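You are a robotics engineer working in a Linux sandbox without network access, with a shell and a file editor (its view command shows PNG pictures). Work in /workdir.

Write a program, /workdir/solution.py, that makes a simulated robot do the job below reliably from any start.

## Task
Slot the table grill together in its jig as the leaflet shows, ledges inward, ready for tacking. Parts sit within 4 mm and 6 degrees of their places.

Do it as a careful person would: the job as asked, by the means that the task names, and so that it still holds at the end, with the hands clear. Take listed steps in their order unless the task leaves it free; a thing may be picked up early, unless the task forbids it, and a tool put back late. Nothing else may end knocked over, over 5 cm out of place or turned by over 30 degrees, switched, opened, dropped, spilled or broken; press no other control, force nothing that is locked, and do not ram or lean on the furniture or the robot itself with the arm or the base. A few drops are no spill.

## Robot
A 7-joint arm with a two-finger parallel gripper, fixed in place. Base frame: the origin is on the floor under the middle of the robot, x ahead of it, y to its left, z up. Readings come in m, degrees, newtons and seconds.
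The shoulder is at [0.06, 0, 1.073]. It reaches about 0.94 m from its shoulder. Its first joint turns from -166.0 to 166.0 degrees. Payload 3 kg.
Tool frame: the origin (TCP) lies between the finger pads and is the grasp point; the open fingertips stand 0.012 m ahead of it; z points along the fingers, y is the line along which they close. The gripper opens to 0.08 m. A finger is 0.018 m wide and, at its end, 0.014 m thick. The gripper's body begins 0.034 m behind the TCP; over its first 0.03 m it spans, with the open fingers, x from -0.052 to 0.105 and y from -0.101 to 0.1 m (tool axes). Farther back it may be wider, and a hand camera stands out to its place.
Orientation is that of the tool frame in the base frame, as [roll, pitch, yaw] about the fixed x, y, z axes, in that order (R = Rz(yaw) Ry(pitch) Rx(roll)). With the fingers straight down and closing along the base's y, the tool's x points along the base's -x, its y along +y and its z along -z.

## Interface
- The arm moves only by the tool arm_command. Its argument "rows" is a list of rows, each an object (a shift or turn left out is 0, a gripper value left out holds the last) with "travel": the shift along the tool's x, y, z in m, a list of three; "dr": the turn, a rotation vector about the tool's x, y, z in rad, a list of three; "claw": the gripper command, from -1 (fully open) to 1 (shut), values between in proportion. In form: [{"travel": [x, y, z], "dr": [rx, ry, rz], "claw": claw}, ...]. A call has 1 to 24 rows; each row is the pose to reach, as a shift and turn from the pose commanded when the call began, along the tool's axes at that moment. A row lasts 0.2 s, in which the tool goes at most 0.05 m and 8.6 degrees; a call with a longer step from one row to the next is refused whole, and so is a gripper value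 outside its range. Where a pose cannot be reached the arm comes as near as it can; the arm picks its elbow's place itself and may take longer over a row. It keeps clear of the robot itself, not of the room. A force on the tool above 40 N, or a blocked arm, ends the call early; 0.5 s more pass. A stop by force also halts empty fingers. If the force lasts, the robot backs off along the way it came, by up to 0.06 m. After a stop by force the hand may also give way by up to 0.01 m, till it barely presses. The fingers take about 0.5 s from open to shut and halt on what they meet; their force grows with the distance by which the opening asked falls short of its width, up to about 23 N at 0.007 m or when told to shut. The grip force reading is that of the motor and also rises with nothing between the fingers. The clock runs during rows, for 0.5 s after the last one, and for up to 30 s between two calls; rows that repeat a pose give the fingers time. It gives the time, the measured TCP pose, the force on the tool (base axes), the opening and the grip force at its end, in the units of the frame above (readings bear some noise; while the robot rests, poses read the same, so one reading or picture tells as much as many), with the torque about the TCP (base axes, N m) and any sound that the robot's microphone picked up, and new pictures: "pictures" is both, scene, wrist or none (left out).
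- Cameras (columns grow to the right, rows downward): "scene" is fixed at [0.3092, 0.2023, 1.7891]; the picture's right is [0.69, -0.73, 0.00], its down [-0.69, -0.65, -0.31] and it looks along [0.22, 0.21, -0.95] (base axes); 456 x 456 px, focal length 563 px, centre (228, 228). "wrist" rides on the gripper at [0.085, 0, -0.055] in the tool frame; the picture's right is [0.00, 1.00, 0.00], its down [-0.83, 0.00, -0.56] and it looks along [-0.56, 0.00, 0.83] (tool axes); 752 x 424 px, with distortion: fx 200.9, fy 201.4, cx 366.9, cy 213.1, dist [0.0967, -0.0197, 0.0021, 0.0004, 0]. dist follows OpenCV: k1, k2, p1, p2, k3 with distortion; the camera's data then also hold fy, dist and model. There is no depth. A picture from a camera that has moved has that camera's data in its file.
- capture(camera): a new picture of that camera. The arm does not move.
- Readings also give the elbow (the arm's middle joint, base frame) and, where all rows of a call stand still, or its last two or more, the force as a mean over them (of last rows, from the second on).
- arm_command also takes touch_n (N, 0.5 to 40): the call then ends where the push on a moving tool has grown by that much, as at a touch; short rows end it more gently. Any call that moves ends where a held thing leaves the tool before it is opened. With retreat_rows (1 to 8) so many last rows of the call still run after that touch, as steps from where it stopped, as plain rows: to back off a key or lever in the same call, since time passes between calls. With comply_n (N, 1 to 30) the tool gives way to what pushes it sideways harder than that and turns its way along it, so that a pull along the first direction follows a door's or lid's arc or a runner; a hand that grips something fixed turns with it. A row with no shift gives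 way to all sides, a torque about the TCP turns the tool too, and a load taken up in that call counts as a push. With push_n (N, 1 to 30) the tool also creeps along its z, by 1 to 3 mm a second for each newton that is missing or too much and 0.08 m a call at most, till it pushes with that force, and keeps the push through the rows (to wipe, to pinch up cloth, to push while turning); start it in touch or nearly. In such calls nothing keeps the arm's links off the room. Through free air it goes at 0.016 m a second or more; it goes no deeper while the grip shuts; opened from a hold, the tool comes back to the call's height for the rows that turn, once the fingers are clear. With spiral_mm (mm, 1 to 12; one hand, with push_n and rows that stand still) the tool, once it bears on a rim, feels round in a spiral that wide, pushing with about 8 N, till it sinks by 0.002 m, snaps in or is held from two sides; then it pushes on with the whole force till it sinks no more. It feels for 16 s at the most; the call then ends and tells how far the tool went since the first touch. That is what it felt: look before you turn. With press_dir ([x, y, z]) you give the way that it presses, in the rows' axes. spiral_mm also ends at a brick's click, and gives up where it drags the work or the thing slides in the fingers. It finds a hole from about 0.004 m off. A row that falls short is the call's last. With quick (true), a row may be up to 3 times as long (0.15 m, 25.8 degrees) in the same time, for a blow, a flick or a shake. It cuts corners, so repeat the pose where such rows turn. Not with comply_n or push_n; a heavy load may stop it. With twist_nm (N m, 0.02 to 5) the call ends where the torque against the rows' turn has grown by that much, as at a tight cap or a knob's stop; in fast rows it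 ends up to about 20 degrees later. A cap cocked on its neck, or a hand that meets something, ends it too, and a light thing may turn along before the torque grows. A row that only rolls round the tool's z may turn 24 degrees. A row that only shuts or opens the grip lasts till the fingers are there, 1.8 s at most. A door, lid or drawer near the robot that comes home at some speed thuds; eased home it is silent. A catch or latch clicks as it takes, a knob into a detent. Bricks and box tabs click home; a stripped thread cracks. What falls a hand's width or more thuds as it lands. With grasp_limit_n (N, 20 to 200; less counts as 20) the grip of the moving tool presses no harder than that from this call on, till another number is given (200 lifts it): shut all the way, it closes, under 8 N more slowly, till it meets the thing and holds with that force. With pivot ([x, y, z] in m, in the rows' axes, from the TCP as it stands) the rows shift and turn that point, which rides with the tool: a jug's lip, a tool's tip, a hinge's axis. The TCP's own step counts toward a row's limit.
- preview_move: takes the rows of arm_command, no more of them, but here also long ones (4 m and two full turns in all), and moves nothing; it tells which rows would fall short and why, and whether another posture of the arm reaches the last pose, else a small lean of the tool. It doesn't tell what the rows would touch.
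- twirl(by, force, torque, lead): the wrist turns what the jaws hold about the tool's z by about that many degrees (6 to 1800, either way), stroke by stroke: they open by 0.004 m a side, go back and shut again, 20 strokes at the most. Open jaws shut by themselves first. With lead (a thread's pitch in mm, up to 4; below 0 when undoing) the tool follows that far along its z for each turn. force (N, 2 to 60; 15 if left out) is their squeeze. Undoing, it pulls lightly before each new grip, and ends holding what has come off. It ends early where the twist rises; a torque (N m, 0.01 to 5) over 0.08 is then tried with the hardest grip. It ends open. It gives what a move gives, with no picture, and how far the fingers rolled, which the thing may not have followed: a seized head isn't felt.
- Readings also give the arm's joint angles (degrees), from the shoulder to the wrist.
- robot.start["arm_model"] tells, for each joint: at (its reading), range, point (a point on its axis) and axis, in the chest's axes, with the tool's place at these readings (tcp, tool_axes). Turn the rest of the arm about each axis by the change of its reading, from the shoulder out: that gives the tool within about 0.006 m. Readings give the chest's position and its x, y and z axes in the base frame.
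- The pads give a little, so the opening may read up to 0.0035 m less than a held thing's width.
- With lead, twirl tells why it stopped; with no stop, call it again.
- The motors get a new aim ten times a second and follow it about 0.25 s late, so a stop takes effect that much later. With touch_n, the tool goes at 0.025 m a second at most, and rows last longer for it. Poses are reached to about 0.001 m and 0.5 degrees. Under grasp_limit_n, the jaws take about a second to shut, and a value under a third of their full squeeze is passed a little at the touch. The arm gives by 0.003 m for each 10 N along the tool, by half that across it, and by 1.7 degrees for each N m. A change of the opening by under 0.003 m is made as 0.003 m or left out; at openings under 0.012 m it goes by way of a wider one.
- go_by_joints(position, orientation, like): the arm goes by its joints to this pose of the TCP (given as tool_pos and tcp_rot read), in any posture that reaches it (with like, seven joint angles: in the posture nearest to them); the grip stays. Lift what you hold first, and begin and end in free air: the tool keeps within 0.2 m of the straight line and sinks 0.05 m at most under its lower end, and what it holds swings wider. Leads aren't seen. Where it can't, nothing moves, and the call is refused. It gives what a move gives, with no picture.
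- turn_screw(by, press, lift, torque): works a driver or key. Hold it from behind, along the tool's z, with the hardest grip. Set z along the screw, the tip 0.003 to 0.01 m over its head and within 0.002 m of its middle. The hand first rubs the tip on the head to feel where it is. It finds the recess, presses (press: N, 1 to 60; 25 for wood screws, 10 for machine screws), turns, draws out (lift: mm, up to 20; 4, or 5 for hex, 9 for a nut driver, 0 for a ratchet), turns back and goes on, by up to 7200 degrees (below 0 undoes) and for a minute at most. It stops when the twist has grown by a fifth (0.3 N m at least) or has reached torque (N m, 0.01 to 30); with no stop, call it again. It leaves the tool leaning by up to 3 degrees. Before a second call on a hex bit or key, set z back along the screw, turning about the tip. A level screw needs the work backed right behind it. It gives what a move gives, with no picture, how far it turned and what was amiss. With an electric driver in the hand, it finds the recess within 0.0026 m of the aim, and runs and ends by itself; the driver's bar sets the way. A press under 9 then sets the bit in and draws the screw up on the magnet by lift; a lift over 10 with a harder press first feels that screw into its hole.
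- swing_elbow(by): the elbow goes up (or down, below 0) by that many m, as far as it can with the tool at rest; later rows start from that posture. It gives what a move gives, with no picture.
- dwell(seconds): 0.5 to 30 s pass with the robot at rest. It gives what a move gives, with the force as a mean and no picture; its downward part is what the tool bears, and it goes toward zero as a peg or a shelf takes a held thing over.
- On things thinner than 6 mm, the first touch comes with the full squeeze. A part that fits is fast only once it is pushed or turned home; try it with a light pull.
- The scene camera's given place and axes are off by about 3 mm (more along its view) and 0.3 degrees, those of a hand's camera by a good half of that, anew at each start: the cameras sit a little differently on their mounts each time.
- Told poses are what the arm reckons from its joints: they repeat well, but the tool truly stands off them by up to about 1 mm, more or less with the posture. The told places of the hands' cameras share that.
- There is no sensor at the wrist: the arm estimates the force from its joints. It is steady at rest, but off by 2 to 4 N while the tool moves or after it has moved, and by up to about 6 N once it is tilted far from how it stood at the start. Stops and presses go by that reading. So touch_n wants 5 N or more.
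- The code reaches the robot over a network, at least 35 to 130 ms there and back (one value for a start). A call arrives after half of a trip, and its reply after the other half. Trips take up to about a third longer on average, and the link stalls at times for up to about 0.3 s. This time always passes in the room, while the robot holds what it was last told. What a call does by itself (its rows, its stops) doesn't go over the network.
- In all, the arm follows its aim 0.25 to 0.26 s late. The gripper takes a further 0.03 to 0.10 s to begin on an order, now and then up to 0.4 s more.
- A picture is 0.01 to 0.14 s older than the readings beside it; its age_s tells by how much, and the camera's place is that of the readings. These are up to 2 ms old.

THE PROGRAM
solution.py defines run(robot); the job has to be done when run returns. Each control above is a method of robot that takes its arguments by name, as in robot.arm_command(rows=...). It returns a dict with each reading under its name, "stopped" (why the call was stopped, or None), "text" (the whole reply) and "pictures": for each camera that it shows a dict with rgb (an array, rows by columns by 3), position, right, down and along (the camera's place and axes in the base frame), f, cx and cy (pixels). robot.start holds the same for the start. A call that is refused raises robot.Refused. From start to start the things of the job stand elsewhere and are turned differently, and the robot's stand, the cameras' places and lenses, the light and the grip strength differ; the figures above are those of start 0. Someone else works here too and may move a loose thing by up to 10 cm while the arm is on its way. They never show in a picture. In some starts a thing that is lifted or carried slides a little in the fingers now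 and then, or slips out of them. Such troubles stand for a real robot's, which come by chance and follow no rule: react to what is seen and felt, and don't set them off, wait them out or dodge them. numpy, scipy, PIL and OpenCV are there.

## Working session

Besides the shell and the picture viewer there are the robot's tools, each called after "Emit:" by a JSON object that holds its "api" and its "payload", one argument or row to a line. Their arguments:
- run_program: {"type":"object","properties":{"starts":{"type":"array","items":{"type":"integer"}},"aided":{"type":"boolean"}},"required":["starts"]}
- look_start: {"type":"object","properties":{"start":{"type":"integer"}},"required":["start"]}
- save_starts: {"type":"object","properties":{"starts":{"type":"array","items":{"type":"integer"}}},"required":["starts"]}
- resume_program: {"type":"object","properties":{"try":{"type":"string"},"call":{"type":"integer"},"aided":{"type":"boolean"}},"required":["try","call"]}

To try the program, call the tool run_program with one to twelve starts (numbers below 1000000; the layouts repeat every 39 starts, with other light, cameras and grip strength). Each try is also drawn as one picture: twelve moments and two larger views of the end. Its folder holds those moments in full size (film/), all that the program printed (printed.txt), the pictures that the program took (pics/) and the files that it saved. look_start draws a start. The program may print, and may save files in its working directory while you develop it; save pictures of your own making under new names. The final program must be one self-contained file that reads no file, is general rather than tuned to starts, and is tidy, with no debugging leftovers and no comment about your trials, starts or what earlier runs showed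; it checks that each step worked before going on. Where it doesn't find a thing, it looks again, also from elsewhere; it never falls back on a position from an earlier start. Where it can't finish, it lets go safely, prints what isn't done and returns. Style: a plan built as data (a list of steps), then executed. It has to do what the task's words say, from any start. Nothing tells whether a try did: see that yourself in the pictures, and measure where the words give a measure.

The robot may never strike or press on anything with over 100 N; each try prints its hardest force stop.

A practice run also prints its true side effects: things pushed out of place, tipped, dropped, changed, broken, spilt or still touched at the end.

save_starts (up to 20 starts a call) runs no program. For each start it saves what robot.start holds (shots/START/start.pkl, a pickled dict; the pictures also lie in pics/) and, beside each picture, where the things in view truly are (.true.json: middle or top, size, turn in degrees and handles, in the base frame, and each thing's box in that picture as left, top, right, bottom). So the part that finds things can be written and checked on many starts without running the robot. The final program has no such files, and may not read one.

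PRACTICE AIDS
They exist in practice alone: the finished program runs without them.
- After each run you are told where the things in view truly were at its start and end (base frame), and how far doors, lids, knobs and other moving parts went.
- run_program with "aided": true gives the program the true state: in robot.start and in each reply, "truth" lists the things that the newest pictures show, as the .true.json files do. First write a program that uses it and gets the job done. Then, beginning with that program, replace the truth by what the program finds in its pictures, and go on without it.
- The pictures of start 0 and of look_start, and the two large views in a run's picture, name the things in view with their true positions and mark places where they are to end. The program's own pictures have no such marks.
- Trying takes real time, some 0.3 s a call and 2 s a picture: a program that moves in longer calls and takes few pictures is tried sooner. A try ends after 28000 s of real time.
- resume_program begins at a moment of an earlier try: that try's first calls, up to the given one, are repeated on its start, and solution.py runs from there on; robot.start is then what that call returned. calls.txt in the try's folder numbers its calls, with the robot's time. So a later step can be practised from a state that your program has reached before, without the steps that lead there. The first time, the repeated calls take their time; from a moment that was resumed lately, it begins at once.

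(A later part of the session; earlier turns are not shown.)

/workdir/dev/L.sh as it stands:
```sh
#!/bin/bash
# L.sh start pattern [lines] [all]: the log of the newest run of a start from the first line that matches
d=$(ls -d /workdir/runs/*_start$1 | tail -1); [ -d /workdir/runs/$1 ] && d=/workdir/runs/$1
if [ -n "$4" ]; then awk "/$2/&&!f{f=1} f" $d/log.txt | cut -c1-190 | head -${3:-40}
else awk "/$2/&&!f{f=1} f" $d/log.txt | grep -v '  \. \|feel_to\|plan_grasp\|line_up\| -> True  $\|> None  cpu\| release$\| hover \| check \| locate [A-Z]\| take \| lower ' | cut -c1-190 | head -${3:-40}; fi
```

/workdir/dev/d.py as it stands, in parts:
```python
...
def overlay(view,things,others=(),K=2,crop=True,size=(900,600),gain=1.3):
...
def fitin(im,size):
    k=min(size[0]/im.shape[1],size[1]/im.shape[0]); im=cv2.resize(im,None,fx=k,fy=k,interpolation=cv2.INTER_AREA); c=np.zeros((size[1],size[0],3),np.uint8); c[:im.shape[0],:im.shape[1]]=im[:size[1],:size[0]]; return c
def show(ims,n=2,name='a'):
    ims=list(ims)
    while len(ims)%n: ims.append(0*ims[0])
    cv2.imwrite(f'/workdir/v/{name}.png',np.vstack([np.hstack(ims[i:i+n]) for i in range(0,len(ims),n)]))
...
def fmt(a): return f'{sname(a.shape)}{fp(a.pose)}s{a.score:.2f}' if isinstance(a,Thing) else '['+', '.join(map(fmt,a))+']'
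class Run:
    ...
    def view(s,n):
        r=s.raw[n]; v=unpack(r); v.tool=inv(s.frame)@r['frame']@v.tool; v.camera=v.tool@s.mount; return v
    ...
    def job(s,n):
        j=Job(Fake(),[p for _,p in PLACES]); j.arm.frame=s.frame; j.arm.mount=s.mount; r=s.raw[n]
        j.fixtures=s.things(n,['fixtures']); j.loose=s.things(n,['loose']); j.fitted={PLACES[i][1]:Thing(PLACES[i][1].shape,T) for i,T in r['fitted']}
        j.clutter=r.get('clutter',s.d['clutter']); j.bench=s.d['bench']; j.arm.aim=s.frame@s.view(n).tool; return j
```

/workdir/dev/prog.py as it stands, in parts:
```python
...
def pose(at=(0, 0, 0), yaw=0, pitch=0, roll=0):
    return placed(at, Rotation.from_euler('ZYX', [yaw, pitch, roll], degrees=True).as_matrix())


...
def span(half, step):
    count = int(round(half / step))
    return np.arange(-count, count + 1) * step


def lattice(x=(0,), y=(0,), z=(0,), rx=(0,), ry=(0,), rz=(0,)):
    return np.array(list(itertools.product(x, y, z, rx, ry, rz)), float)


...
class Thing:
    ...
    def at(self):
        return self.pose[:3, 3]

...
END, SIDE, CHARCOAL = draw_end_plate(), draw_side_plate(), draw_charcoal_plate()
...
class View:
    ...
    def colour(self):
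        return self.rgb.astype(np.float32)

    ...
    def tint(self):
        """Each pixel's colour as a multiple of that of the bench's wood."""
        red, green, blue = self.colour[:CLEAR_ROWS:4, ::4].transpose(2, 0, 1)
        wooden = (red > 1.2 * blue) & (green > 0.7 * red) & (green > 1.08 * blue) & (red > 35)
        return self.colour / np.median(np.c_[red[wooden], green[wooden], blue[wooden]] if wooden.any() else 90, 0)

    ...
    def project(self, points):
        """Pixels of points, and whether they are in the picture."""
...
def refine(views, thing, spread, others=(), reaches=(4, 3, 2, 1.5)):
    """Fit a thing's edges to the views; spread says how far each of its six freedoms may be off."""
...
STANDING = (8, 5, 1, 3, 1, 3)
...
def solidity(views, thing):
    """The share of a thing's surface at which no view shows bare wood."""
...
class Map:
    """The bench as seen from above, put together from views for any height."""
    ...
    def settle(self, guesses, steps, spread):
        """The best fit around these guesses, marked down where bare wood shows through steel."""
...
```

```bash
cd /workdir; dev/L.sh 7 'take_stock' 50; echo; dev/L.sh 8 'take_stock' 50
```

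```text
  63.3 c31   take_stock [v1, v2, v3, v4, v5, v6, v7, v8, v9, v10, v11, v12, v13, v14] -> None 
              JIG(0.0 0.0 0.0 | 0.0 0.0 0.0)s0.00
              ROD_RACK(-125.3 -235.3 0.0 | 0.1 -0.0 -0.0)s0.50
              PLATE_RACK(-20.1 160.2 6.6 | -0.1 -0.1 0.1)s0.00
              PLATE_RACK(-20.4 203.8 6.5 | 0.0 -0.0 0.4)s0.00
              PLATE_RACK(-20.2 297.5 6.3 | 0.1 0.2 0.1)s0.00
              PLATE_RACK(-20.1 254.6 6.3 | 0.0 0.0 0.3)s0.00
              END(-20.1 160.2 6.6 | -0.1 -0.1 0.1)s0.68
              END(-20.4 203.8 6.5 | 0.0 -0.0 0.4)s0.43
              SIDE(-20.2 297.5 6.3 | 0.1 0.2 0.1)s0.50
              SIDE(-20.1 254.6 6.3 | 0.0 0.0 0.3)s0.40
              ROD(11.1 -6.4 12.4 | 10.0 -0.2 0.0)s1.00
              ROD(51.8 -99.6 12.6 | 149.4 0.2 0.0)s1.00
              ROD(16.7 -357.6 5.8 | 169.1 -0.6 0.0)s1.00
              ROD(-142.9 -305.3 7.4 | 71.9 -1.8 0.0)s1.00
              ROD(-68.7 -360.5 113.7 | 12.1 -1.8 0.0)s0.70
              HANDLE(-145.6 -118.7 -0.0 | 145.3 -0.1 0.1)s0.56
              HANDLE(-168.9 83.8 0.1 | 90.1 0.1 0.1)s0.40
              CHARCOAL(54.7 -226.8 -0.4 | 0.4 -0.3 -0.1)s0.64 cpu 49
  63.3 c31  clear_jig
  96.8 c33     look 15 tool(24.0 -147.2 144.9 | 0.1 0.1 0.0) gap 79.9
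  99.8 c35     look 16 tool(79.8 -52.1 145.2 | 0.1 0.1 0.1) gap 79.9
  99.8 c35    locate -> ROD(51.6 -99.5 12.8 | 149.4 0.1 0.0)s1.00  cpu 4
  99.8 c35    pick ROD(51.6 -99.5 12.8 | 149.4 0.1 0.0)s1.00 G(-60.0 0.0 1.3 | 180.0 0.0 0.0) o22 c4.1
 111.4 c38   lay_aside
 111.4 c38    put ROD(-125.3 -235.2 20.0 | 0.1 -0.0 -0.0)s0.00 8
 111.4 c38    put -> False  
 111.4 c38    put ROD(-125.3 -195.2 20.0 | 0.1 -0.0 -0.0)s0.00 8
 111.4 c38    put -> False  
 111.4 c38    put ROD(-125.4 -155.2 20.0 | 0.1 -0.0 -0.0)s0.00 8
 111.4 c38    put -> False  
 111.4 c38    put ROD(-125.2 -275.2 20.0 | 0.1 -0.0 -0.0)s0.00 8
 111.4 c38    put -> False  
 111.4 c38    put ROD(-125.2 -315.2 20.1 | 0.1 -0.0 -0.0)s0.00 8
 111.4 c38    put -> False  
 111.4 c38    put ROD(-150.0 245.0 5.0 | 90.0 0.0 0.0)s0.00 8
 111.4 c38    put -> False  
 111.4 c38    put ROD(-175.0 245.0 5.0 | 90.0 0.0 0.0)s0.00 8
 111.4 c38    put -> False  
 111.4 c38    put ROD(-200.0 245.0 5.0 | 90.0 0.0 0.0)s0.00 8
 111.4 c38    put -> False  
 111.4 c38   lay_aside !! Trouble there is no place to lay the rod aside
 111.4 c38  clear_jig !! Trouble there is no place to lay the rod aside
 111.4 c38  recover
 111.4 c38   lay_aside
 111.4 c38    put ROD(-125.3 -235.2 20.0 | 0.1 -0.0 -0.0)s0.00 8
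 111.4 c38    put -> False  
 111.4 c38    put ROD(-125.3 -195.2 20.0 | 0.1 -0.0 -0.0)s0.00 8
 111.4 c38    put -> False  
 111.4 c38    put ROD(-125.4 -155.2 20.0 | 0.1 -0.0 -0.0)s0.00 8

  61.6 c30   take_stock [v0, v1, v2, v3, v4, v5, v6, v7, v8, v9, v10, v11, v12, v13] -> None 
              JIG(0.0 0.0 0.0 | 0.0 0.0 0.0)s0.00
              ROD_RACK(-125.0 -234.6 0.4 | 179.9 -0.0 0.0)s0.48
              PLATE_RACK(-20.1 160.0 6.7 | -0.1 -0.0 0.0)s0.00
              PLATE_RACK(-20.2 204.0 6.7 | -0.1 -0.0 0.5)s0.00
              PLATE_RACK(-19.9 297.2 6.7 | 179.9 0.1 -0.2)s0.00
              PLATE_RACK(-19.8 254.3 6.6 | 180.0 0.0 -0.2)s0.00
              END(-20.1 160.0 6.7 | -0.1 -0.0 0.0)s0.67
              END(-20.2 204.0 6.7 | -0.1 -0.0 0.5)s0.46
              SIDE(-19.9 297.2 6.7 | 179.9 0.1 -0.2)s0.53
              SIDE(-19.8 254.3 6.6 | 180.0 0.0 -0.2)s0.39
              ROD(-10.2 -91.4 12.2 | 52.7 -1.0 0.0)s1.00
              ROD(4.3 -263.1 6.3 | 84.4 1.0 0.0)s1.00
              ROD(-190.9 -61.4 5.6 | 48.7 -0.4 0.0)s1.00
              ROD(-124.8 -234.1 19.8 | -0.3 0.2 0.0)s1.00
              ROD(158.2 -25.8 5.5 | 128.3 0.0 0.0)s1.00
              HANDLE(-134.1 45.1 0.3 | 161.9 -0.1 0.2)s0.44
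              HANDLE(-168.7 160.2 0.3 | 126.7 -0.1 0.1)s0.37
              CHARCOAL(102.7 -259.3 -0.6 | 92.6 0.2 -0.2)s0.69 cpu 47
  61.6 c30  clear_jig
  95.0 c32     look 14 tool(-53.9 -58.1 145.2 | 0.0 -0.1 0.0) gap 79.9
  97.7 c34     look 15 tool(33.6 -124.4 144.6 | 0.0 -0.1 0.0) gap 79.9
  97.7 c34    locate -> ROD(-10.3 -91.2 13.3 | 52.8 -0.6 0.0)s1.00  cpu 4
  97.7 c34    pick ROD(-10.3 -91.2 13.3 | 52.8 -0.6 0.0)s1.00 G(12.0 0.0 7.9 | 0.0 0.0 0.0) o22 c1.3
 108.7 c37   lay_aside
 108.7 c37    put ROD(-125.0 -194.5 20.3 | 179.9 -0.0 0.0)s0.00 8
 113.2 c39       look 16 tool(-113.6 -194.9 48.5 | 0.2 0.0 -0.2) gap 9.2
 113.2 c39      read_grip -> None ROD(11.7 0.0 7.2 | 180.0 0.0 180.0)s0.00 true-seen [-0.1  0.1  0. ] tilt 1 
 140.3 c46     look 17 tool(75.8 -53.0 144.9 | -0.1 -0.0 0.0) gap 79.9
 142.9 c48     look 18 tool(122.2 21.6 145.0 | -0.1 0.0 0.0) gap 79.9
 142.9 c48    locate -> ROD(157.6 -26.3 6.9 | 128.1 0.4 0.0)s1.00  cpu 4
 142.9 c48    pick ROD(157.6 -26.3 6.9 | 128.1 0.4 0.0)s1.00 G(49.6 -0.0 9.3 | 180.0 -10.0 0.0) o22 c4.5
 164.4 c53   lay_aside
 164.4 c53    put ROD(-124.9 -154.5 20.3 | 179.9 -0.0 0.0)s0.00 8
 164.4 c53    put -> False  
 164.4 c53    put ROD(-125.0 -274.5 20.4 | 179.9 -0.0 0.0)s0.00 8
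 164.4 c53    put -> False  
 164.4 c53    put ROD(-125.1 -314.5 20.4 | 179.9 -0.0 0.0)s0.00 8
 164.4 c53    put -> False  
 164.4 c53   lay_aside !! Trouble there is no place to lay the rod aside
 164.4 c53  clear_jig !! Trouble there is no place to lay the rod aside
 164.4 c53  recover
 164.4 c53   lay_aside
 164.4 c53    put ROD(-124.9 -154.5 20.3 | 179.9 -0.0 0.0)s0.00 8
 164.4 c53    put -> False  
 164.4 c53    put ROD(-125.0 -274.5 20.4 | 179.9 -0.0 0.0)s0.00 8
 164.4 c53    put -> False  
 164.4 c53    put ROD(-125.1 -314.5 20.4 | 179.9 -0.0 0.0)s0.00 8
 164.4 c53    put -> False  
 164.4 c53   lay_aside !! Trouble there is no place to lay the rod aside
```

```bash
cd /workdir && dev/L.sh 11 'take_stock' 90
```

```text
  58.8 c30   take_stock [v0, v1, v2, v3, v4, v5, v6, v7, v8, v9, v10, v11, v12, v13] -> None 
              JIG(0.0 0.0 0.0 | 0.0 0.0 0.0)s0.00
              ROD_RACK(-125.3 -234.3 0.1 | 0.0 -0.1 -0.1)s0.43
              PLATE_RACK(-20.1 160.2 6.5 | -0.0 -0.1 0.0)s0.00
              PLATE_RACK(-20.3 204.0 6.5 | 0.0 -0.0 0.4)s0.00
              PLATE_RACK(-19.7 297.7 6.4 | -0.0 -0.0 0.4)s0.00
              END(-20.1 160.2 6.5 | -0.0 -0.1 0.0)s0.49
              END(-20.3 204.0 6.5 | 0.0 -0.0 0.4)s0.44
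              SIDE(-19.7 297.7 6.4 | -0.0 -0.0 0.4)s0.43
              ROD(-186.9 63.3 5.4 | 38.1 -0.3 0.0)s1.00
              ROD(-125.0 -194.4 19.8 | -0.2 -0.0 0.0)s1.00
              ROD(-125.3 -314.3 20.1 | -0.2 -0.1 0.0)s1.00
              ROD(-132.2 -273.5 20.0 | -0.3 -0.2 0.0)s1.00
              ROD(23.4 -67.1 12.6 | 129.0 0.4 0.0)s1.00
              HANDLE(-210.0 -68.3 0.3 | -20.3 0.0 -0.0)s0.39
              HANDLE(-191.9 169.3 0.2 | 63.4 -0.1 0.1)s0.35
              CHARCOAL(51.5 -288.9 -0.5 | 172.5 0.4 0.0)s0.64 cpu 46
  58.8 c30  clear_jig
  92.0 c32     look 14 tool(-19.8 -101.6 145.2 | 0.1 0.2 -0.3) gap 79.9
  94.7 c34     look 15 tool(65.8 -32.4 144.6 | 0.0 0.1 -0.3) gap 79.9
  94.7 c34    locate -> ROD(23.2 -67.2 13.4 | 128.9 0.4 0.0)s1.00  cpu 3
  94.7 c34    pick ROD(23.2 -67.2 13.4 | 128.9 0.4 0.0)s1.00 G(0.0 0.0 7.9 | 0.0 0.0 0.0) o22 c1.1
 107.8 c38   lay_aside
 107.8 c38    put ROD(-125.3 -234.3 20.1 | 0.0 -0.1 -0.1)s0.00 8
 115.6 c41       look 16 tool(-126.2 -234.2 48.9 | -0.2 -0.0 0.1) gap 9.2
 115.6 c41      read_grip -> None ROD(0.1 -0.0 7.9 | -180.0 0.1 -180.0)s0.00 true-seen [ 0.2 -0.1 -0.1] tilt 1 
 122.5 c45  fit END(0.0 -80.0 8.0 | 0.0 0.0 0.0)s0.00
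 130.2 c48     look 17 tool(-20.4 215.4 165.8 | -0.2 0.0 0.1) gap 79.9
 132.9 c50     look 18 tool(-20.2 105.5 166.3 | -0.2 0.1 0.1) gap 79.9
 132.9 c50  fit !! Trouble the end plate is not where it was
 132.9 c50  recover
 135.8 c51  fit END(0.0 -80.0 8.0 | 0.0 0.0 0.0)s0.00
 138.9 c53     look 19 tool(-20.5 259.1 166.3 | -0.2 0.0 0.1) gap 79.9
 141.6 c55     look 20 tool(-20.4 148.8 166.2 | -0.2 0.0 0.1) gap 79.9
 141.6 c55    locate -> END(-19.6 203.1 6.6 | -0.0 -0.1 -0.0)s0.44  
 141.6 c55    pick END(-19.6 203.1 6.6 | -0.0 -0.1 -0.0)s0.44 G(0.0 0.0 84.0 | 0.0 0.0 0.0) o16 c0.0
 149.6 c60   put END(0.0 -80.0 8.0 | 0.0 0.0 0.0)s0.00 14 False
 152.3 c61        STOP stopped in row 8: the force on the tool passed its limit at 50 N (the readings are from after the stop) tool(-16.4 160.0 128.9 | 0.4 -0.6 1.7) F [-5.5, 2.4, -0.5] gap 
 152.3 c61   put !! Trouble the arm was stopped (stopped in row 8: the force on the tool passed its limit at 50 N (the readings are from after the stop); the commanded pose is now the measur
 152.3 c61  fit !! Trouble the arm was stopped (stopped in row 8: the force on the tool passed its limit at 50 N (the readings are from after the stop); the commanded pose is now the measure
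 152.3 c61  recover
 152.3 c61   lay_aside
 152.3 c61    put END(-19.6 203.1 6.6 | -0.0 -0.1 -0.0)s0.00 22
 155.3 c64       look 21 tool(-19.2 204.0 149.6 | -0.3 -0.1 0.1) gap 3.0
 155.3 c64      read_grip -> None END(5.0 0.0 96.4 | 180.0 -2.9 180.0)s0.00 true-seen [0.1 0.1 0.5] tilt 2 
 161.1 c67          STOP stopped in row 12: touch tool(-19.1 203.1 103.1 | -0.2 -2.9 0.0) F [-0.6, 0.6, -3.1] gap 3.0 []
 165.7 c70  fit END(0.0 -80.0 8.0 | 0.0 0.0 0.0)s0.00
 168.0 c72     look 22 tool(-19.6 257.3 167.5 | 0.1 -0.2 0.2) gap 79.9
 170.6 c74     look 23 tool(-19.4 147.1 166.3 | 0.0 -0.2 0.2) gap 79.9
 170.6 c74    locate -> END(-18.0 203.0 6.6 | -0.1 -0.2 -0.1)s0.00  
 170.6 c74    pick END(-18.0 203.0 6.6 | -0.1 -0.2 -0.1)s0.00 G(0.0 0.0 84.0 | 0.0 0.0 0.0) o16 c0.0
 177.0 c77   put END(0.0 -80.0 8.0 | 0.0 0.0 0.0)s0.00 14 False
 180.0 c78        STOP stopped in row 8: the force on the tool passed its limit at 47 N (the readings are from after the stop) tool(-15.8 160.3 127.1 | 0.2 -0.6 1.8) F [-7.0, 0.8, -3.3] gap 
 180.0 c78   put !! Trouble the arm was stopped (stopped in row 8: the force on the tool passed its limit at 47 N (the readings are from after the stop); the commanded pose is now the measur
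 180.0 c78  fit !! Trouble the arm was stopped (stopped in row 8: the force on the tool passed its limit at 47 N (the readings are from after the stop); the commanded pose is now the measure
 180.0 c78  recover
 180.0 c78   lay_aside
 180.0 c78    put END(-18.0 203.0 6.6 | -0.1 -0.2 -0.1)s0.00 22
 182.0 c80       look 24 tool(-19.7 202.5 148.6 | 0.5 -0.7 -0.2) gap 3.0
 182.0 c80      read_grip -> None END(3.6 0.0 93.6 | -180.0 -1.8 -180.0)s0.00 true-seen [0.4 0.5 0.3] tilt 2 
 192.8 c87  fit END(0.0 -80.0 8.0 | 0.0 0.0 0.0)s0.00
 194.8 c89     look 25 tool(-20.2 257.9 165.4 | 0.5 -0.1 -0.2) gap 79.9
 197.5 c91     look 26 tool(-18.7 147.8 166.0 | 0.5 -0.1 -0.2) gap 79.9
 197.5 c91    locate -> END(-18.2 202.9 7.0 | -0.0 -0.1 -0.1)s0.00  
 197.5 c91    pick END(-18.2 202.9 7.0 | -0.0 -0.1 -0.1)s0.00 G(0.0 0.0 84.0 | 0.0 0.0 0.0) o16 c0.0
 204.8 c95   put END(0.0 -80.0 8.0 | 0.0 0.0 0.0)s0.00 14 False
 207.0 c96        STOP stopped in row 8: the force on the tool passed its limit at 50 N (the readings are from after the stop) tool(-15.1 151.8 128.4 | 0.8 -0.9 1.6) F [1.5, -1.5, -0.4] gap 
 207.0 c96   put !! Slipped the part slipped out of the fingers
 207.0 c96  fit !! Slipped the part slipped out of the fingers
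 207.0 c96  recover
 207.0 c96   survey
 212.8 c99    look 27 tool(29.8 -289.7 189.9 | -0.1 9.9 -0.3) gap 79.9
 215.8 c101   look 28 tool(-140.4 -329.1 190.8 | -0.0 9.9 -0.3) gap 79.9
 220.8 c103   look 29 tool(-149.5 -89.9 190.9 | -0.2 10.2 -0.0) gap 79.9
 224.2 c105   look 30 tool(-148.9 160.6 190.3 | -0.2 10.2 -0.0) gap 79.9
 227.1 c107   look 31 tool(-8.5 199.9 189.9 | -0.2 10.2 -0.0) gap 79.9
 231.1 c109   look 32 tool(60.2 -130.2 190.5 | -0.2 10.2 -0.0) gap 79.9
 234.2 c111   look 33 tool(60.5 60.3 189.5 | -0.2 10.2 0.0) gap 79.9
 236.8 c113   look 34 tool(-39.1 59.8 189.7 | -0.2 10.2 -0.0) gap 79.9
 239.7 c115   look 35 tool(-39.8 -79.4 189.8 | -0.2 10.2 -0.0) gap 79.9
 239.7 c115   take_stock [v27, v28, v29, v30, v31, v32, v33, v34, v35] -> None 
              JIG(0.0 0.0 0.0 | 0.0 0.0 0.0)s0.00
              ROD_RACK(-125.3 -234.3 0.1 | 0.0 -0.1 -0.1)s0.43
              PLATE_RACK(-20.1 160.2 6.5 | -0.0 -0.1 0.0)s0.00
              PLATE_RACK(-20.3 204.0 6.5 | 0.0 -0.0 0.4)s0.00
              PLATE_RACK(-19.7 297.7 6.4 | -0.0 -0.0 0.4)s0.00
              SIDE(-19.9 297.4 6.4 | 180.0 0.0 -0.2)s0.45
              SIDE(-20.2 255.1 6.6 | 0.1 0.1 -0.2)s0.26
              ROD(-125.3 -194.5 19.7 | -0.2 -0.1 0.0)s1.00
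              ROD(-124.2 -234.0 19.7 | -0.2 -0.1 0.0)s1.00
```

```bash
cd /workdir && dev/L.sh 10 'take_stock' 200 | grep -n 'take_stock\|SIDE\|END\|!!\|look ' | grep -v 'look ' | head -60; cd dev; cat > x.py <<'E'
from d import *
r=Run('017_start11'); j=r.job(17)
part=[p for p in j.loose if p.shape is END][0]; print(fmt(part))
views=r.views([17,18])
others=[t for t in j.things if t is not part]; tall=[t for t in others if t.shape in (END,SIDE)]
near=Map(views,part.at[:2],(190,190),tall)
guesses=[Thing(part.shape,part.pose@pose(yaw=t)) for t in (0,180)]
f=near.settle(guesses, lattice(span(9, 1.5), span(3, 1), rx=span(3, 1)), STANDING); print(fmt(f), solidity(views,f), fmt(refine(views,part,STANDING,tall)))
show([overlay(v,[f],tall,size=(700,450)) for v in views]+[fitin(cv2.cvtColor(v.bare*255,cv2.COLOR_GRAY2BGR),(700,450)) for v in views])
E
rm -f ../v/a.png; python x.py
```

```text
1:  60.2 c31   take_stock [v0, v1, v2, v3, v4, v5, v6, v7, v8, v9, v10, v11, v12, v13] -> None 
7:              END(-19.7 160.2 6.8 | 0.1 -0.0 0.1)s0.52
8:              END(-19.7 203.9 6.9 | -0.0 0.0 0.5)s0.37
9:              SIDE(-19.5 254.9 6.4 | -0.0 -0.1 0.6)s0.31
35: 148.0 c58  fit END(0.0 -80.0 8.0 | 0.0 0.0 0.0)s0.00
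38: 166.3 c63    locate -> END(-19.7 159.9 7.0 | -0.1 -0.2 -0.1)s0.52  
39: 166.3 c63    pick END(-19.7 159.9 7.0 | -0.1 -0.2 -0.1)s0.52 G(0.0 0.0 84.0 | 0.0 0.0 0.0) o16 c0.0
40: 172.8 c66   put END(0.0 -80.0 8.0 | 0.0 0.0 0.0)s0.00 14 False
42: 176.8 c68     read_grip -> None END(-0.1 -0.0 84.1 | -180.0 0.1 -180.0)s0.00 true-seen [-1.   0.5  0.3] tilt 0 
46: 189.3 c77    inspect END(0.0 -80.0 8.0 | 0.0 0.0 0.0)s0.00 [v23] -> END(-0.3 -79.8 9.0 | -0.2 0.1 -0.0)s0.66 OK 
47: 189.3 c77  fit END(0.0 80.0 8.0 | 180.0 0.0 0.0)s0.00
50: 196.4 c81    locate -> END(-19.4 202.9 7.0 | -0.1 -0.1 -0.1)s0.37  
51: 196.4 c81    pick END(-19.4 202.9 7.0 | -0.1 -0.1 -0.1)s0.37 G(0.0 0.0 84.0 | 180.0 0.0 0.0) o16 c0.1
52: 209.5 c86   put END(0.0 80.0 8.0 | 180.0 0.0 0.0)s0.00 14 False
54: 217.7 c89     read_grip -> None END(-0.1 0.0 84.9 | 0.0 -0.1 180.0)s0.00 true-seen [-0.7  0.3  0.5] tilt 0 
57: 228.5 c96    inspect END(0.0 80.0 8.0 | 180.0 0.0 0.0)s0.00 [v27] -> END(-0.5 79.7 9.0 | -179.9 0.0 -1.3)s0.62 OK 
58: 228.5 c96  fit SIDE(60.0 0.0 48.0 | 90.0 0.0 0.0)s0.00
61: 235.8 c100   locate -> SIDE(-19.3 254.1 6.6 | -0.1 -0.1 -0.1)s0.31  
62: 235.8 c100   pick SIDE(-19.3 254.1 6.6 | -0.1 -0.1 -0.1)s0.31 G(0.0 0.0 44.0 | 0.0 0.0 0.0) o16 c0.0
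63: 244.1 c104  put SIDE(60.0 0.0 48.0 | 90.0 0.0 0.0)s0.00 65 True
65: 249.4 c106    read_grip -> None SIDE(0.2 0.0 43.8 | -180.0 0.1 -180.0)s0.00 true-seen [-0.8  0.4 -0.8] tilt 0 
70: 266.5 c116   inspect SIDE(60.0 0.0 48.0 | 90.0 0.0 0.0)s0.00 [v31] -> SIDE(59.9 0.2 48.5 | 90.0 0.0 -0.1)s0.73 OK 
71: 266.5 c116 fit SIDE(-60.0 0.0 48.0 | 90.0 0.0 0.0)s0.00
82: 297.4 c134   take_stock [v32, v33, v34, v35, v36, v37, v38, v39, v40] -> None 
88:              END(0.0 -80.0 8.0 | 0.0 0.0 0.0)s0.00
89:              END(0.0 80.0 8.0 | 180.0 0.0 0.0)s0.00
90:              SIDE(59.9 0.2 48.5 | 90.0 0.0 -0.1)s0.73
99: 297.4 c134 fit !! Trouble no side plate was found
101: 324.9 c135 fit SIDE(-60.0 0.0 48.0 | 90.0 0.0 0.0)s0.00
112: 353.9 c153   take_stock [v41, v42, v43, v44, v45, v46, v47, v48, v49] -> None 
118:              END(0.0 -80.0 8.0 | 0.0 0.0 0.0)s0.00
119:              END(0.0 80.0 8.0 | 180.0 0.0 0.0)s0.00
120:              SIDE(59.9 0.2 48.5 | 90.0 0.0 -0.1)s0.73
129: 353.9 c153 fit !! Trouble no side plate was found
131: 384.5 c154 fit SIDE(-60.0 0.0 48.0 | 90.0 0.0 0.0)s0.00
142: 413.5 c172   take_stock [v50, v51, v52, v53, v54, v55, v56, v57, v58] -> None 
148:              END(0.0 -80.0 8.0 | 0.0 0.0 0.0)s0.00
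149:              END(0.0 80.0 8.0 | 180.0 0.0 0.0)s0.00
150:              SIDE(59.9 0.2 48.5 | 90.0 0.0 -0.1)s0.73
159: 413.5 c172 fit !! Trouble no side plate was found
161: 437.4 c173 fit SIDE(-60.0 0.0 48.0 | 90.0 0.0 0.0)s0.00
172: 466.3 c191   take_stock [v59, v60, v61, v62, v63, v64, v65, v66, v67] -> None 
178:              END(0.0 -80.0 8.0 | 0.0 0.0 0.0)s0.00
179:              END(0.0 80.0 8.0 | 180.0 0.0 0.0)s0.00
180:              SIDE(59.9 0.2 48.5 | 90.0 0.0 -0.1)s0.73
189: 466.3 c191 fit !! Trouble no side plate was found
191: 495.9 c192 fit SIDE(-60.0 0.0 48.0 | 90.0 0.0 0.0)s0.00
END(-20.1 160.2 6.5 | -0.0 -0.1 0.0)s0.00
END(-19.5 160.1 6.8 | -0.1 -0.2 -0.0)s0.00 0.2762312633832976 END(-19.5 160.1 6.8 | -0.1 -0.2 -0.0)s0.67
```

View /workdir/v/a.png

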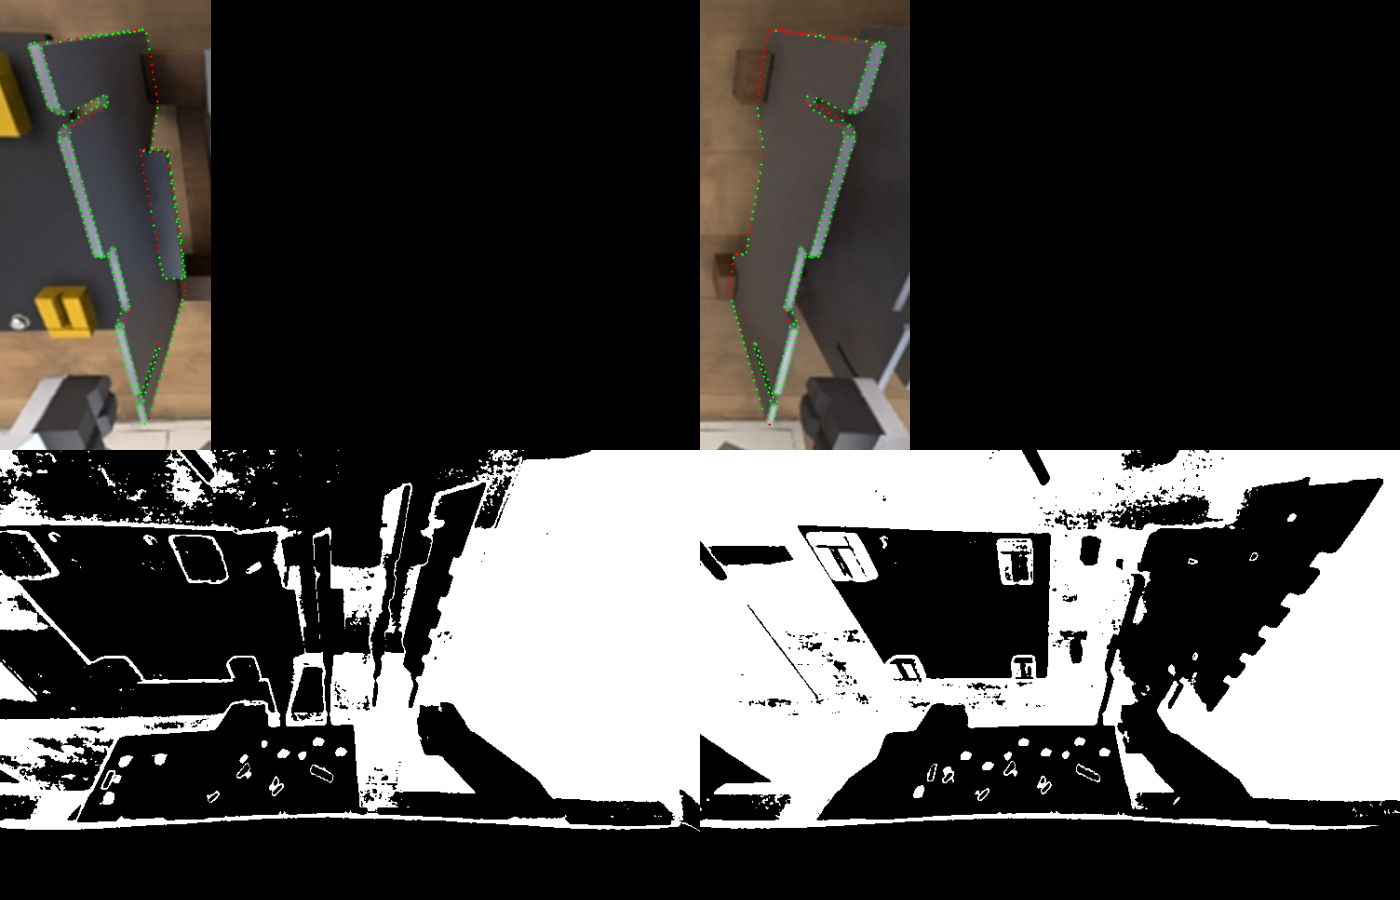

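```bash
cd /workdir/dev; cat > x.py <<'E'
from d import *
r=Run('017_start11'); ims=[]
for n in (17,18):
    v=r.view(n); print(v.colour[100,600]/v.tint[100,600])
    ims+=[cv2.convertScaleAbs(v.rgb[:,:,::-1],alpha=1.3)]
v=r.view(18)
for p in ((420,150),(400,200),(440,250),(600,300),(100,300),(650,100)): print(p,v.rgb[p[1],p[0]],v.tint[p[1],p[0]])
r=Run('017_start10')
for n in (35,36,38,40):
    v=r.view(n); ims+=[cv2.convertScaleAbs(v.rgb[:,:,::-1],alpha=1.3)]
show(ims)
E
rm -f ../v/a.png; python x.py
```

```text
[97. 85. 69.]
[102.  87.  72.]
(420, 150) [78 62 46] [0.76 0.71 0.64]
(400, 200) [86 67 49] [0.84 0.77 0.68]
(440, 250) [136 141 153] [1.33 1.62 2.12]
(600, 300) [89 81 72] [0.87 0.93 1.  ]
(100, 300) [154 123  90] [1.51 1.41 1.25]
(650, 100) [42 40 42] [0.41 0.46 0.58]
```

View /workdir/v/a.png

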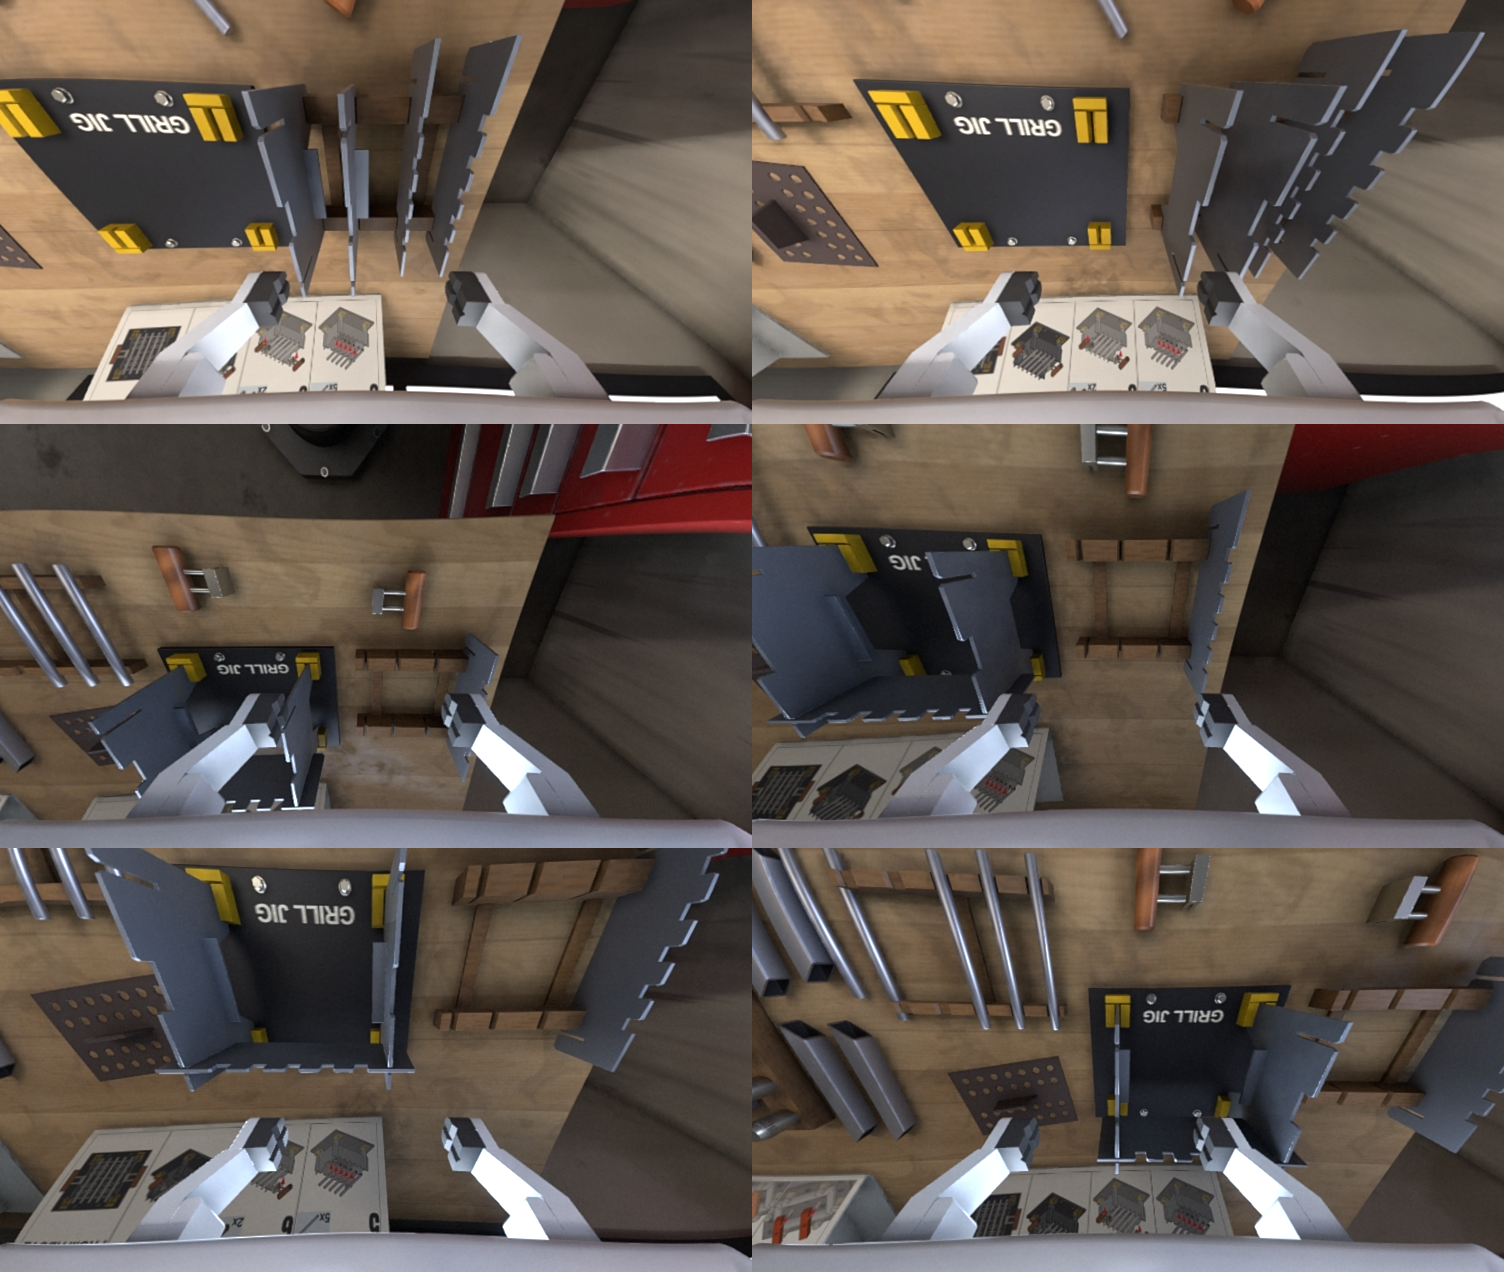

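```bash
cd /workdir/dev; cat > x.py <<'E'
from d import *
r=Run('017_start13'); ims=[]
c=[(n,r.raw[n]['tool'][:3,3].round(),r.raw[n]['stack'][-2:]) for n in range(len(r.raw)) if r.raw[n]['tool'][1,3]>60 and n>40]; print(c)
r2=Run('017_start10')
def crop(v,K=5):
    P=v.project(np.array(list(itertools.product((-95,55),(140,320),(0,30)))))[0]; lo=np.maximum(P.min(0),0).astype(int); hi=P.max(0).astype(int)
    return fitin(cv2.convertScaleAbs(cv2.resize(v.rgb[lo[1]:hi[1],lo[0]:hi[0],::-1],None,fx=K,fy=K,interpolation=cv2.INTER_CUBIC),alpha=1.8),(750,600))
show([crop(r2.view(36)),crop(r2.view(38)),crop(r2.view(29)),crop(r2.view(28))])
E
rm -f ../v/a.png; python x.py
```

```text
[(43, array([-20., 353., 146.]), ['take', 'locate']), (44, array([-20., 243., 146.]), ['take', 'locate']), (76, array([-150.,  160.,  190.]), ['recover', 'survey']), (77, array([-10., 200., 190.]), ['recover', 'survey']), (79, array([ 60.,  60., 190.]), ['recover', 'survey']), (80, array([-40.,  60., 190.]), ['recover', 'survey']), (91, array([-151.,  160.,  191.]), ['fit', 'survey']), (92, array([-11., 199., 191.]), ['fit', 'survey']), (94, array([ 60.,  60., 190.]), ['fit', 'survey']), (99, array([ -0., 100., 143.]), ['hover', 'read_grip']), (100, array([ 44.,  80., 170.]), ['fit', 'check'])]
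```

View /workdir/v/a.png

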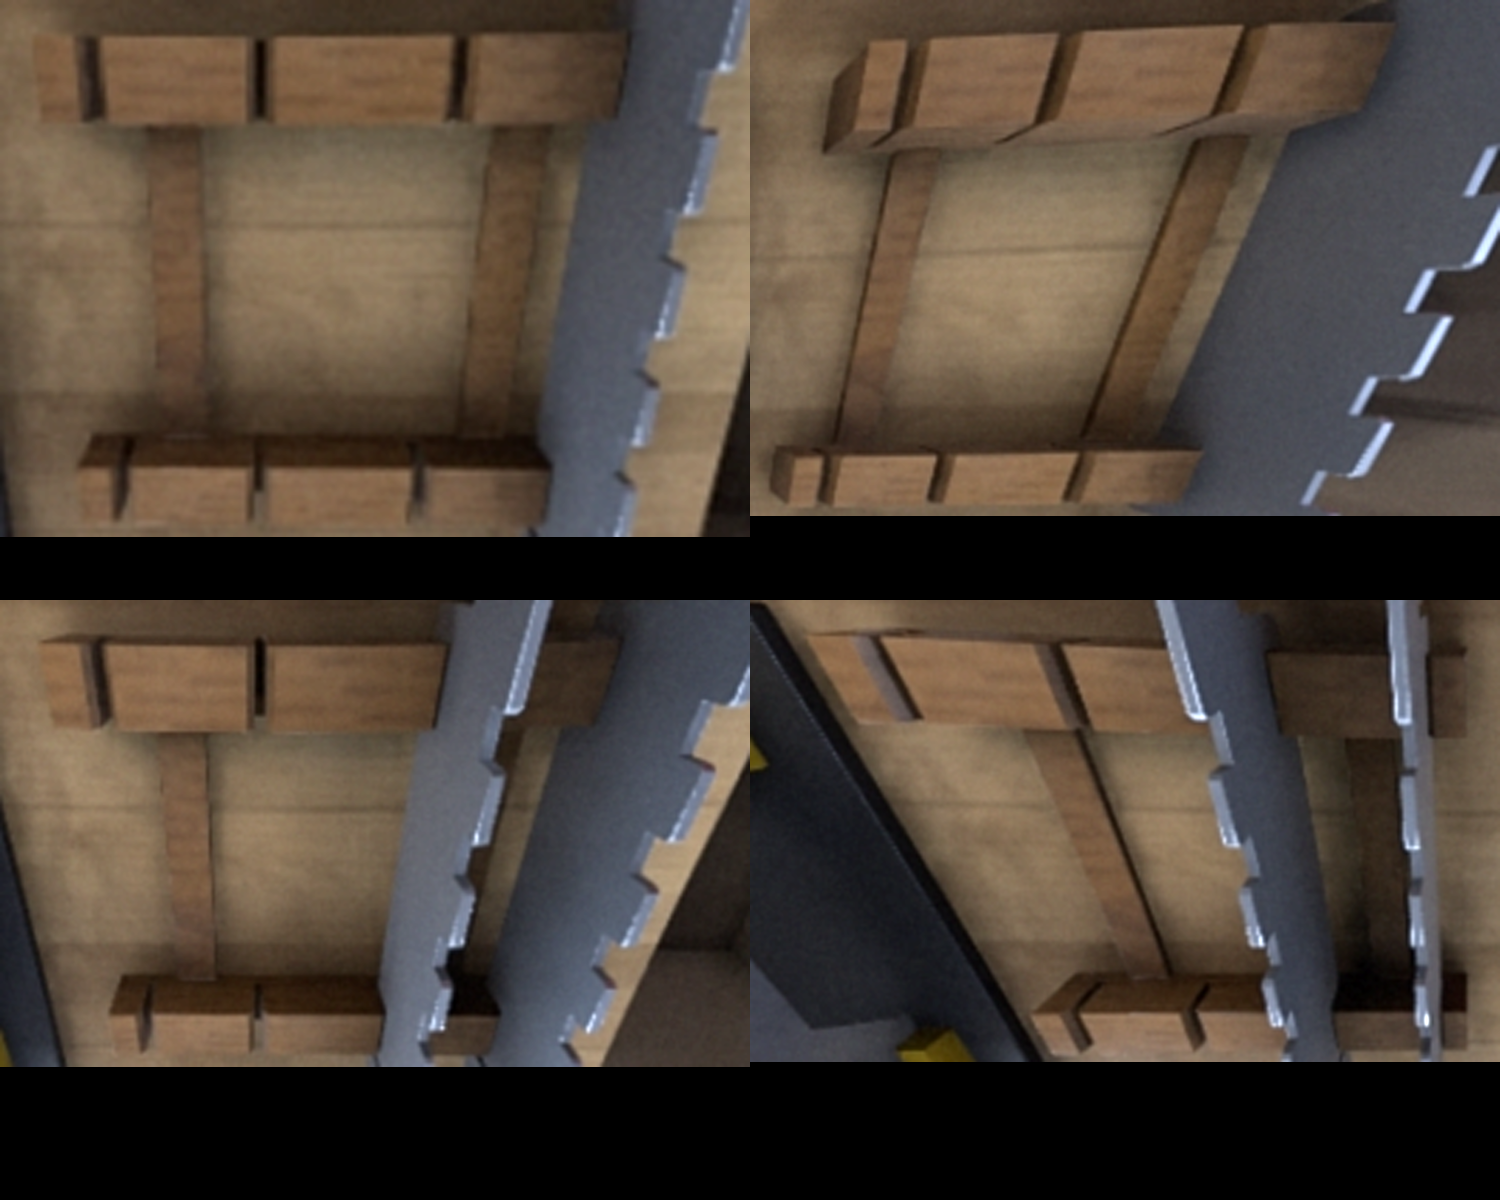

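```bash
cd /workdir; for s in 9 12 13; do echo == $s; grep -n -B4 -A1 'passed its limit\|left the tool\|missed the' runs/017_start$s/log.txt | grep -v 'plan_grasp\|fit !!\|recover' | cut -c1-210; done; dev/L.sh 12 take_stock 22 | grep ROD
```

```text
== 9
109- 132.1 c51    put HANDLE(-175.0 -5.0 0.0 | 0.0 0.0 0.0)s0.00 8
110- 132.1 c51     hover HANDLE(-175.0 -5.0 0.0 | 0.0 0.0 0.0)s0.00 8
111: 134.0 c52         STOP stopped in row 6: the held thing left the tool tool(-168.7 54.4 56.6 | -75.4 -0.3 0.0) F [0.1, 0.3, -1.6] gap 0.0 []
112- 134.0 c52     hover !! Slipped the part slipped out of the fingers
--
440- 440.9 c186       . 2 tool(-125.4 -154.4 20.2 | 0.4 -0.0 0.1) F [0.8, 1.3, -0.2] gap 9.5 20.5N J [34, 32, -7, 127, 11, 20, -27]
441- 440.9 c186  take -> None  cpu 4
442- 440.9 c186  put ROD(0.0 -56.0 109.0 | 0.0 0.0 0.0)s0.00 10 False
443- 440.9 c186   hover ROD(0.0 -56.0 109.0 | 0.0 0.0 0.0)s0.00 10
444: 442.6 c187       STOP stopped in row 5: the held thing left the tool tool(-122.1 -151.1 95.4 | 0.4 -0.1 0.0) F [0.2, 0.3, 1.1] gap 0.0 []
445- 442.6 c187   hover !! Slipped the part slipped out of the fingers
--
622- 593.8 c256   pick ROD(10.3 -268.4 5.2 | 102.3 0.1 0.0)s1.00 G(0.0 0.0 7.9 | 0.0 0.0 0.0) o22 c1.1
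623- 602.2 c257       . 22 tool(10.1 -268.4 43.1 | 102.2 0.2 -0.1) F [-0.1, 2.1, 0.1] gap 22.4 0.1N J [12, 50, 9, 87, -11, 43, -119]
624- 604.6 c258       . 9 tool(10.2 -268.8 12.5 | 102.2 0.1 -0.0) F [-0.6, 0.9, 3.9] gap 22.8 0.7N J [13, 53, 9, 86, -11, 41, -119]
625: 605.4 c259       STOP stopped in row 1: the force on the tool passed its limit at 40 N (the readings are from after the stop) tool(10.4 -268.7 12.6 | 102.2 -0.0 -0.2) F [0.2, 1.8, 0.1] gap 16.1 []
626- 606.9 c260       . 2 tool(10.4 -268.7 12.5 | 102.2 -0.0 -0.2) F [0.2, 1.9, -0.2] gap 22.1 0.1N J [12, 53, 9, 86, -11, 41, -119]
627: 606.9 c260   pick !! Trouble the fingers missed the rod
628: 606.9 c260  take !! Trouble the fingers missed the rod
== 12
109- 167.9 c52    pick ROD(21.1 -134.4 5.2 | 175.3 0.1 0.0)s1.00 G(-57.0 0.0 7.9 | 180.0 0.0 0.0) o16 c5.8
110- 181.7 c53        . 13 tool(78.3 -139.4 43.2 | -4.7 -0.0 0.0) F [-0.9, -0.5, 1.2] gap 16.2 0.1N J [45, 45, -11, 97, 12, 38, -11]
111- 184.2 c54        . 9 tool(78.1 -139.4 12.6 | -4.7 -0.0 0.0) F [-2.2, -1.2, 4.7] gap 16.2 0.0N J [45, 48, -10, 96, 12, 36, -12]
112: 185.1 c55        STOP stopped in row 1: the force on the tool passed its limit at 40 N (the readings are from after the stop) tool(78.6 -139.4 12.6 | -4.7 -0.0 0.0) F [-1.9, -1.7, 0.1] gap 9.2 []
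113- 185.1 c55   take -> None  cpu 11
== 13
184- 207.8 c86        . 13 tool(-19.0 203.2 90.1 | -180.0 -0.2 -0.1) F [-1.4, 1.7, -0.2] gap 15.8 0.1N J [-4, 39, 18, 100, -16, 42, -157]
185- 209.0 c87        . 2 tool(-19.0 203.1 90.3 | 179.9 -0.2 -0.1) F [-3.2, 1.3, 4.3] gap 2.9 37.0N J [-4, 39, 18, 100, -16, 42, -157]
186- 209.0 c87   put END(0.0 80.0 8.0 | 180.0 0.0 0.0)s0.00 14 False
187- 209.0 c87    hover END(0.0 80.0 8.0 | 180.0 0.0 0.0)s0.00 14
188: 210.8 c88        STOP stopped in row 5: the held thing left the tool tool(-18.7 199.5 127.1 | 174.8 0.0 -0.1) F [-0.5, 0.4, -0.6] gap 0.0 []
189- 210.8 c88    hover !! Slipped the part slipped out of the fingers
--
633- 626.1 c275       . 9 tool(-183.0 46.8 14.2 | 63.8 -10.0 0.1) F [0.5, -0.6, -1.2] gap 39.8 0.1N J [-8, 28, 7, 138, 30, 10, -95]
634- 627.3 c276       . 2 tool(-183.0 46.8 14.1 | 63.8 -9.9 0.1) F [0.3, -0.5, -1.0] gap 25.0 37.0N J [-7, 28, 7, 138, 30, 10, -95]
635- 627.3 c276  put HANDLE(0.0 -80.0 89.0 | -90.0 0.0 0.0)s0.00 24 False
636- 627.3 c276   hover HANDLE(0.0 -80.0 89.0 | -90.0 0.0 0.0)s0.00 24
637: 630.5 c277       STOP stopped in row 12: the held thing left the tool tool(-133.4 7.0 148.8 | 21.8 -4.2 2.7) F [-0.3, 0.5, -0.2] gap 0.0 []
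638- 630.5 c277   hover !! Slipped the part slipped out of the fingers
              ROD_RACK(-124.9 -234.2 0.7 | 0.0 0.0 0.0)s0.43
              ROD(21.3 -134.5 5.1 | 175.3 0.1 0.0)s1.00
              ROD(131.4 -184.7 7.1 | 83.3 -1.3 -0.0)s1.00
              ROD(-124.2 -274.5 20.2 | -0.1 0.2 0.0)s1.00
              ROD(-38.9 -33.0 12.1 | 154.2 -0.1 0.0)s1.00
              ROD(-127.7 -337.2 5.5 | 175.2 0.3 0.0)s0.94
```

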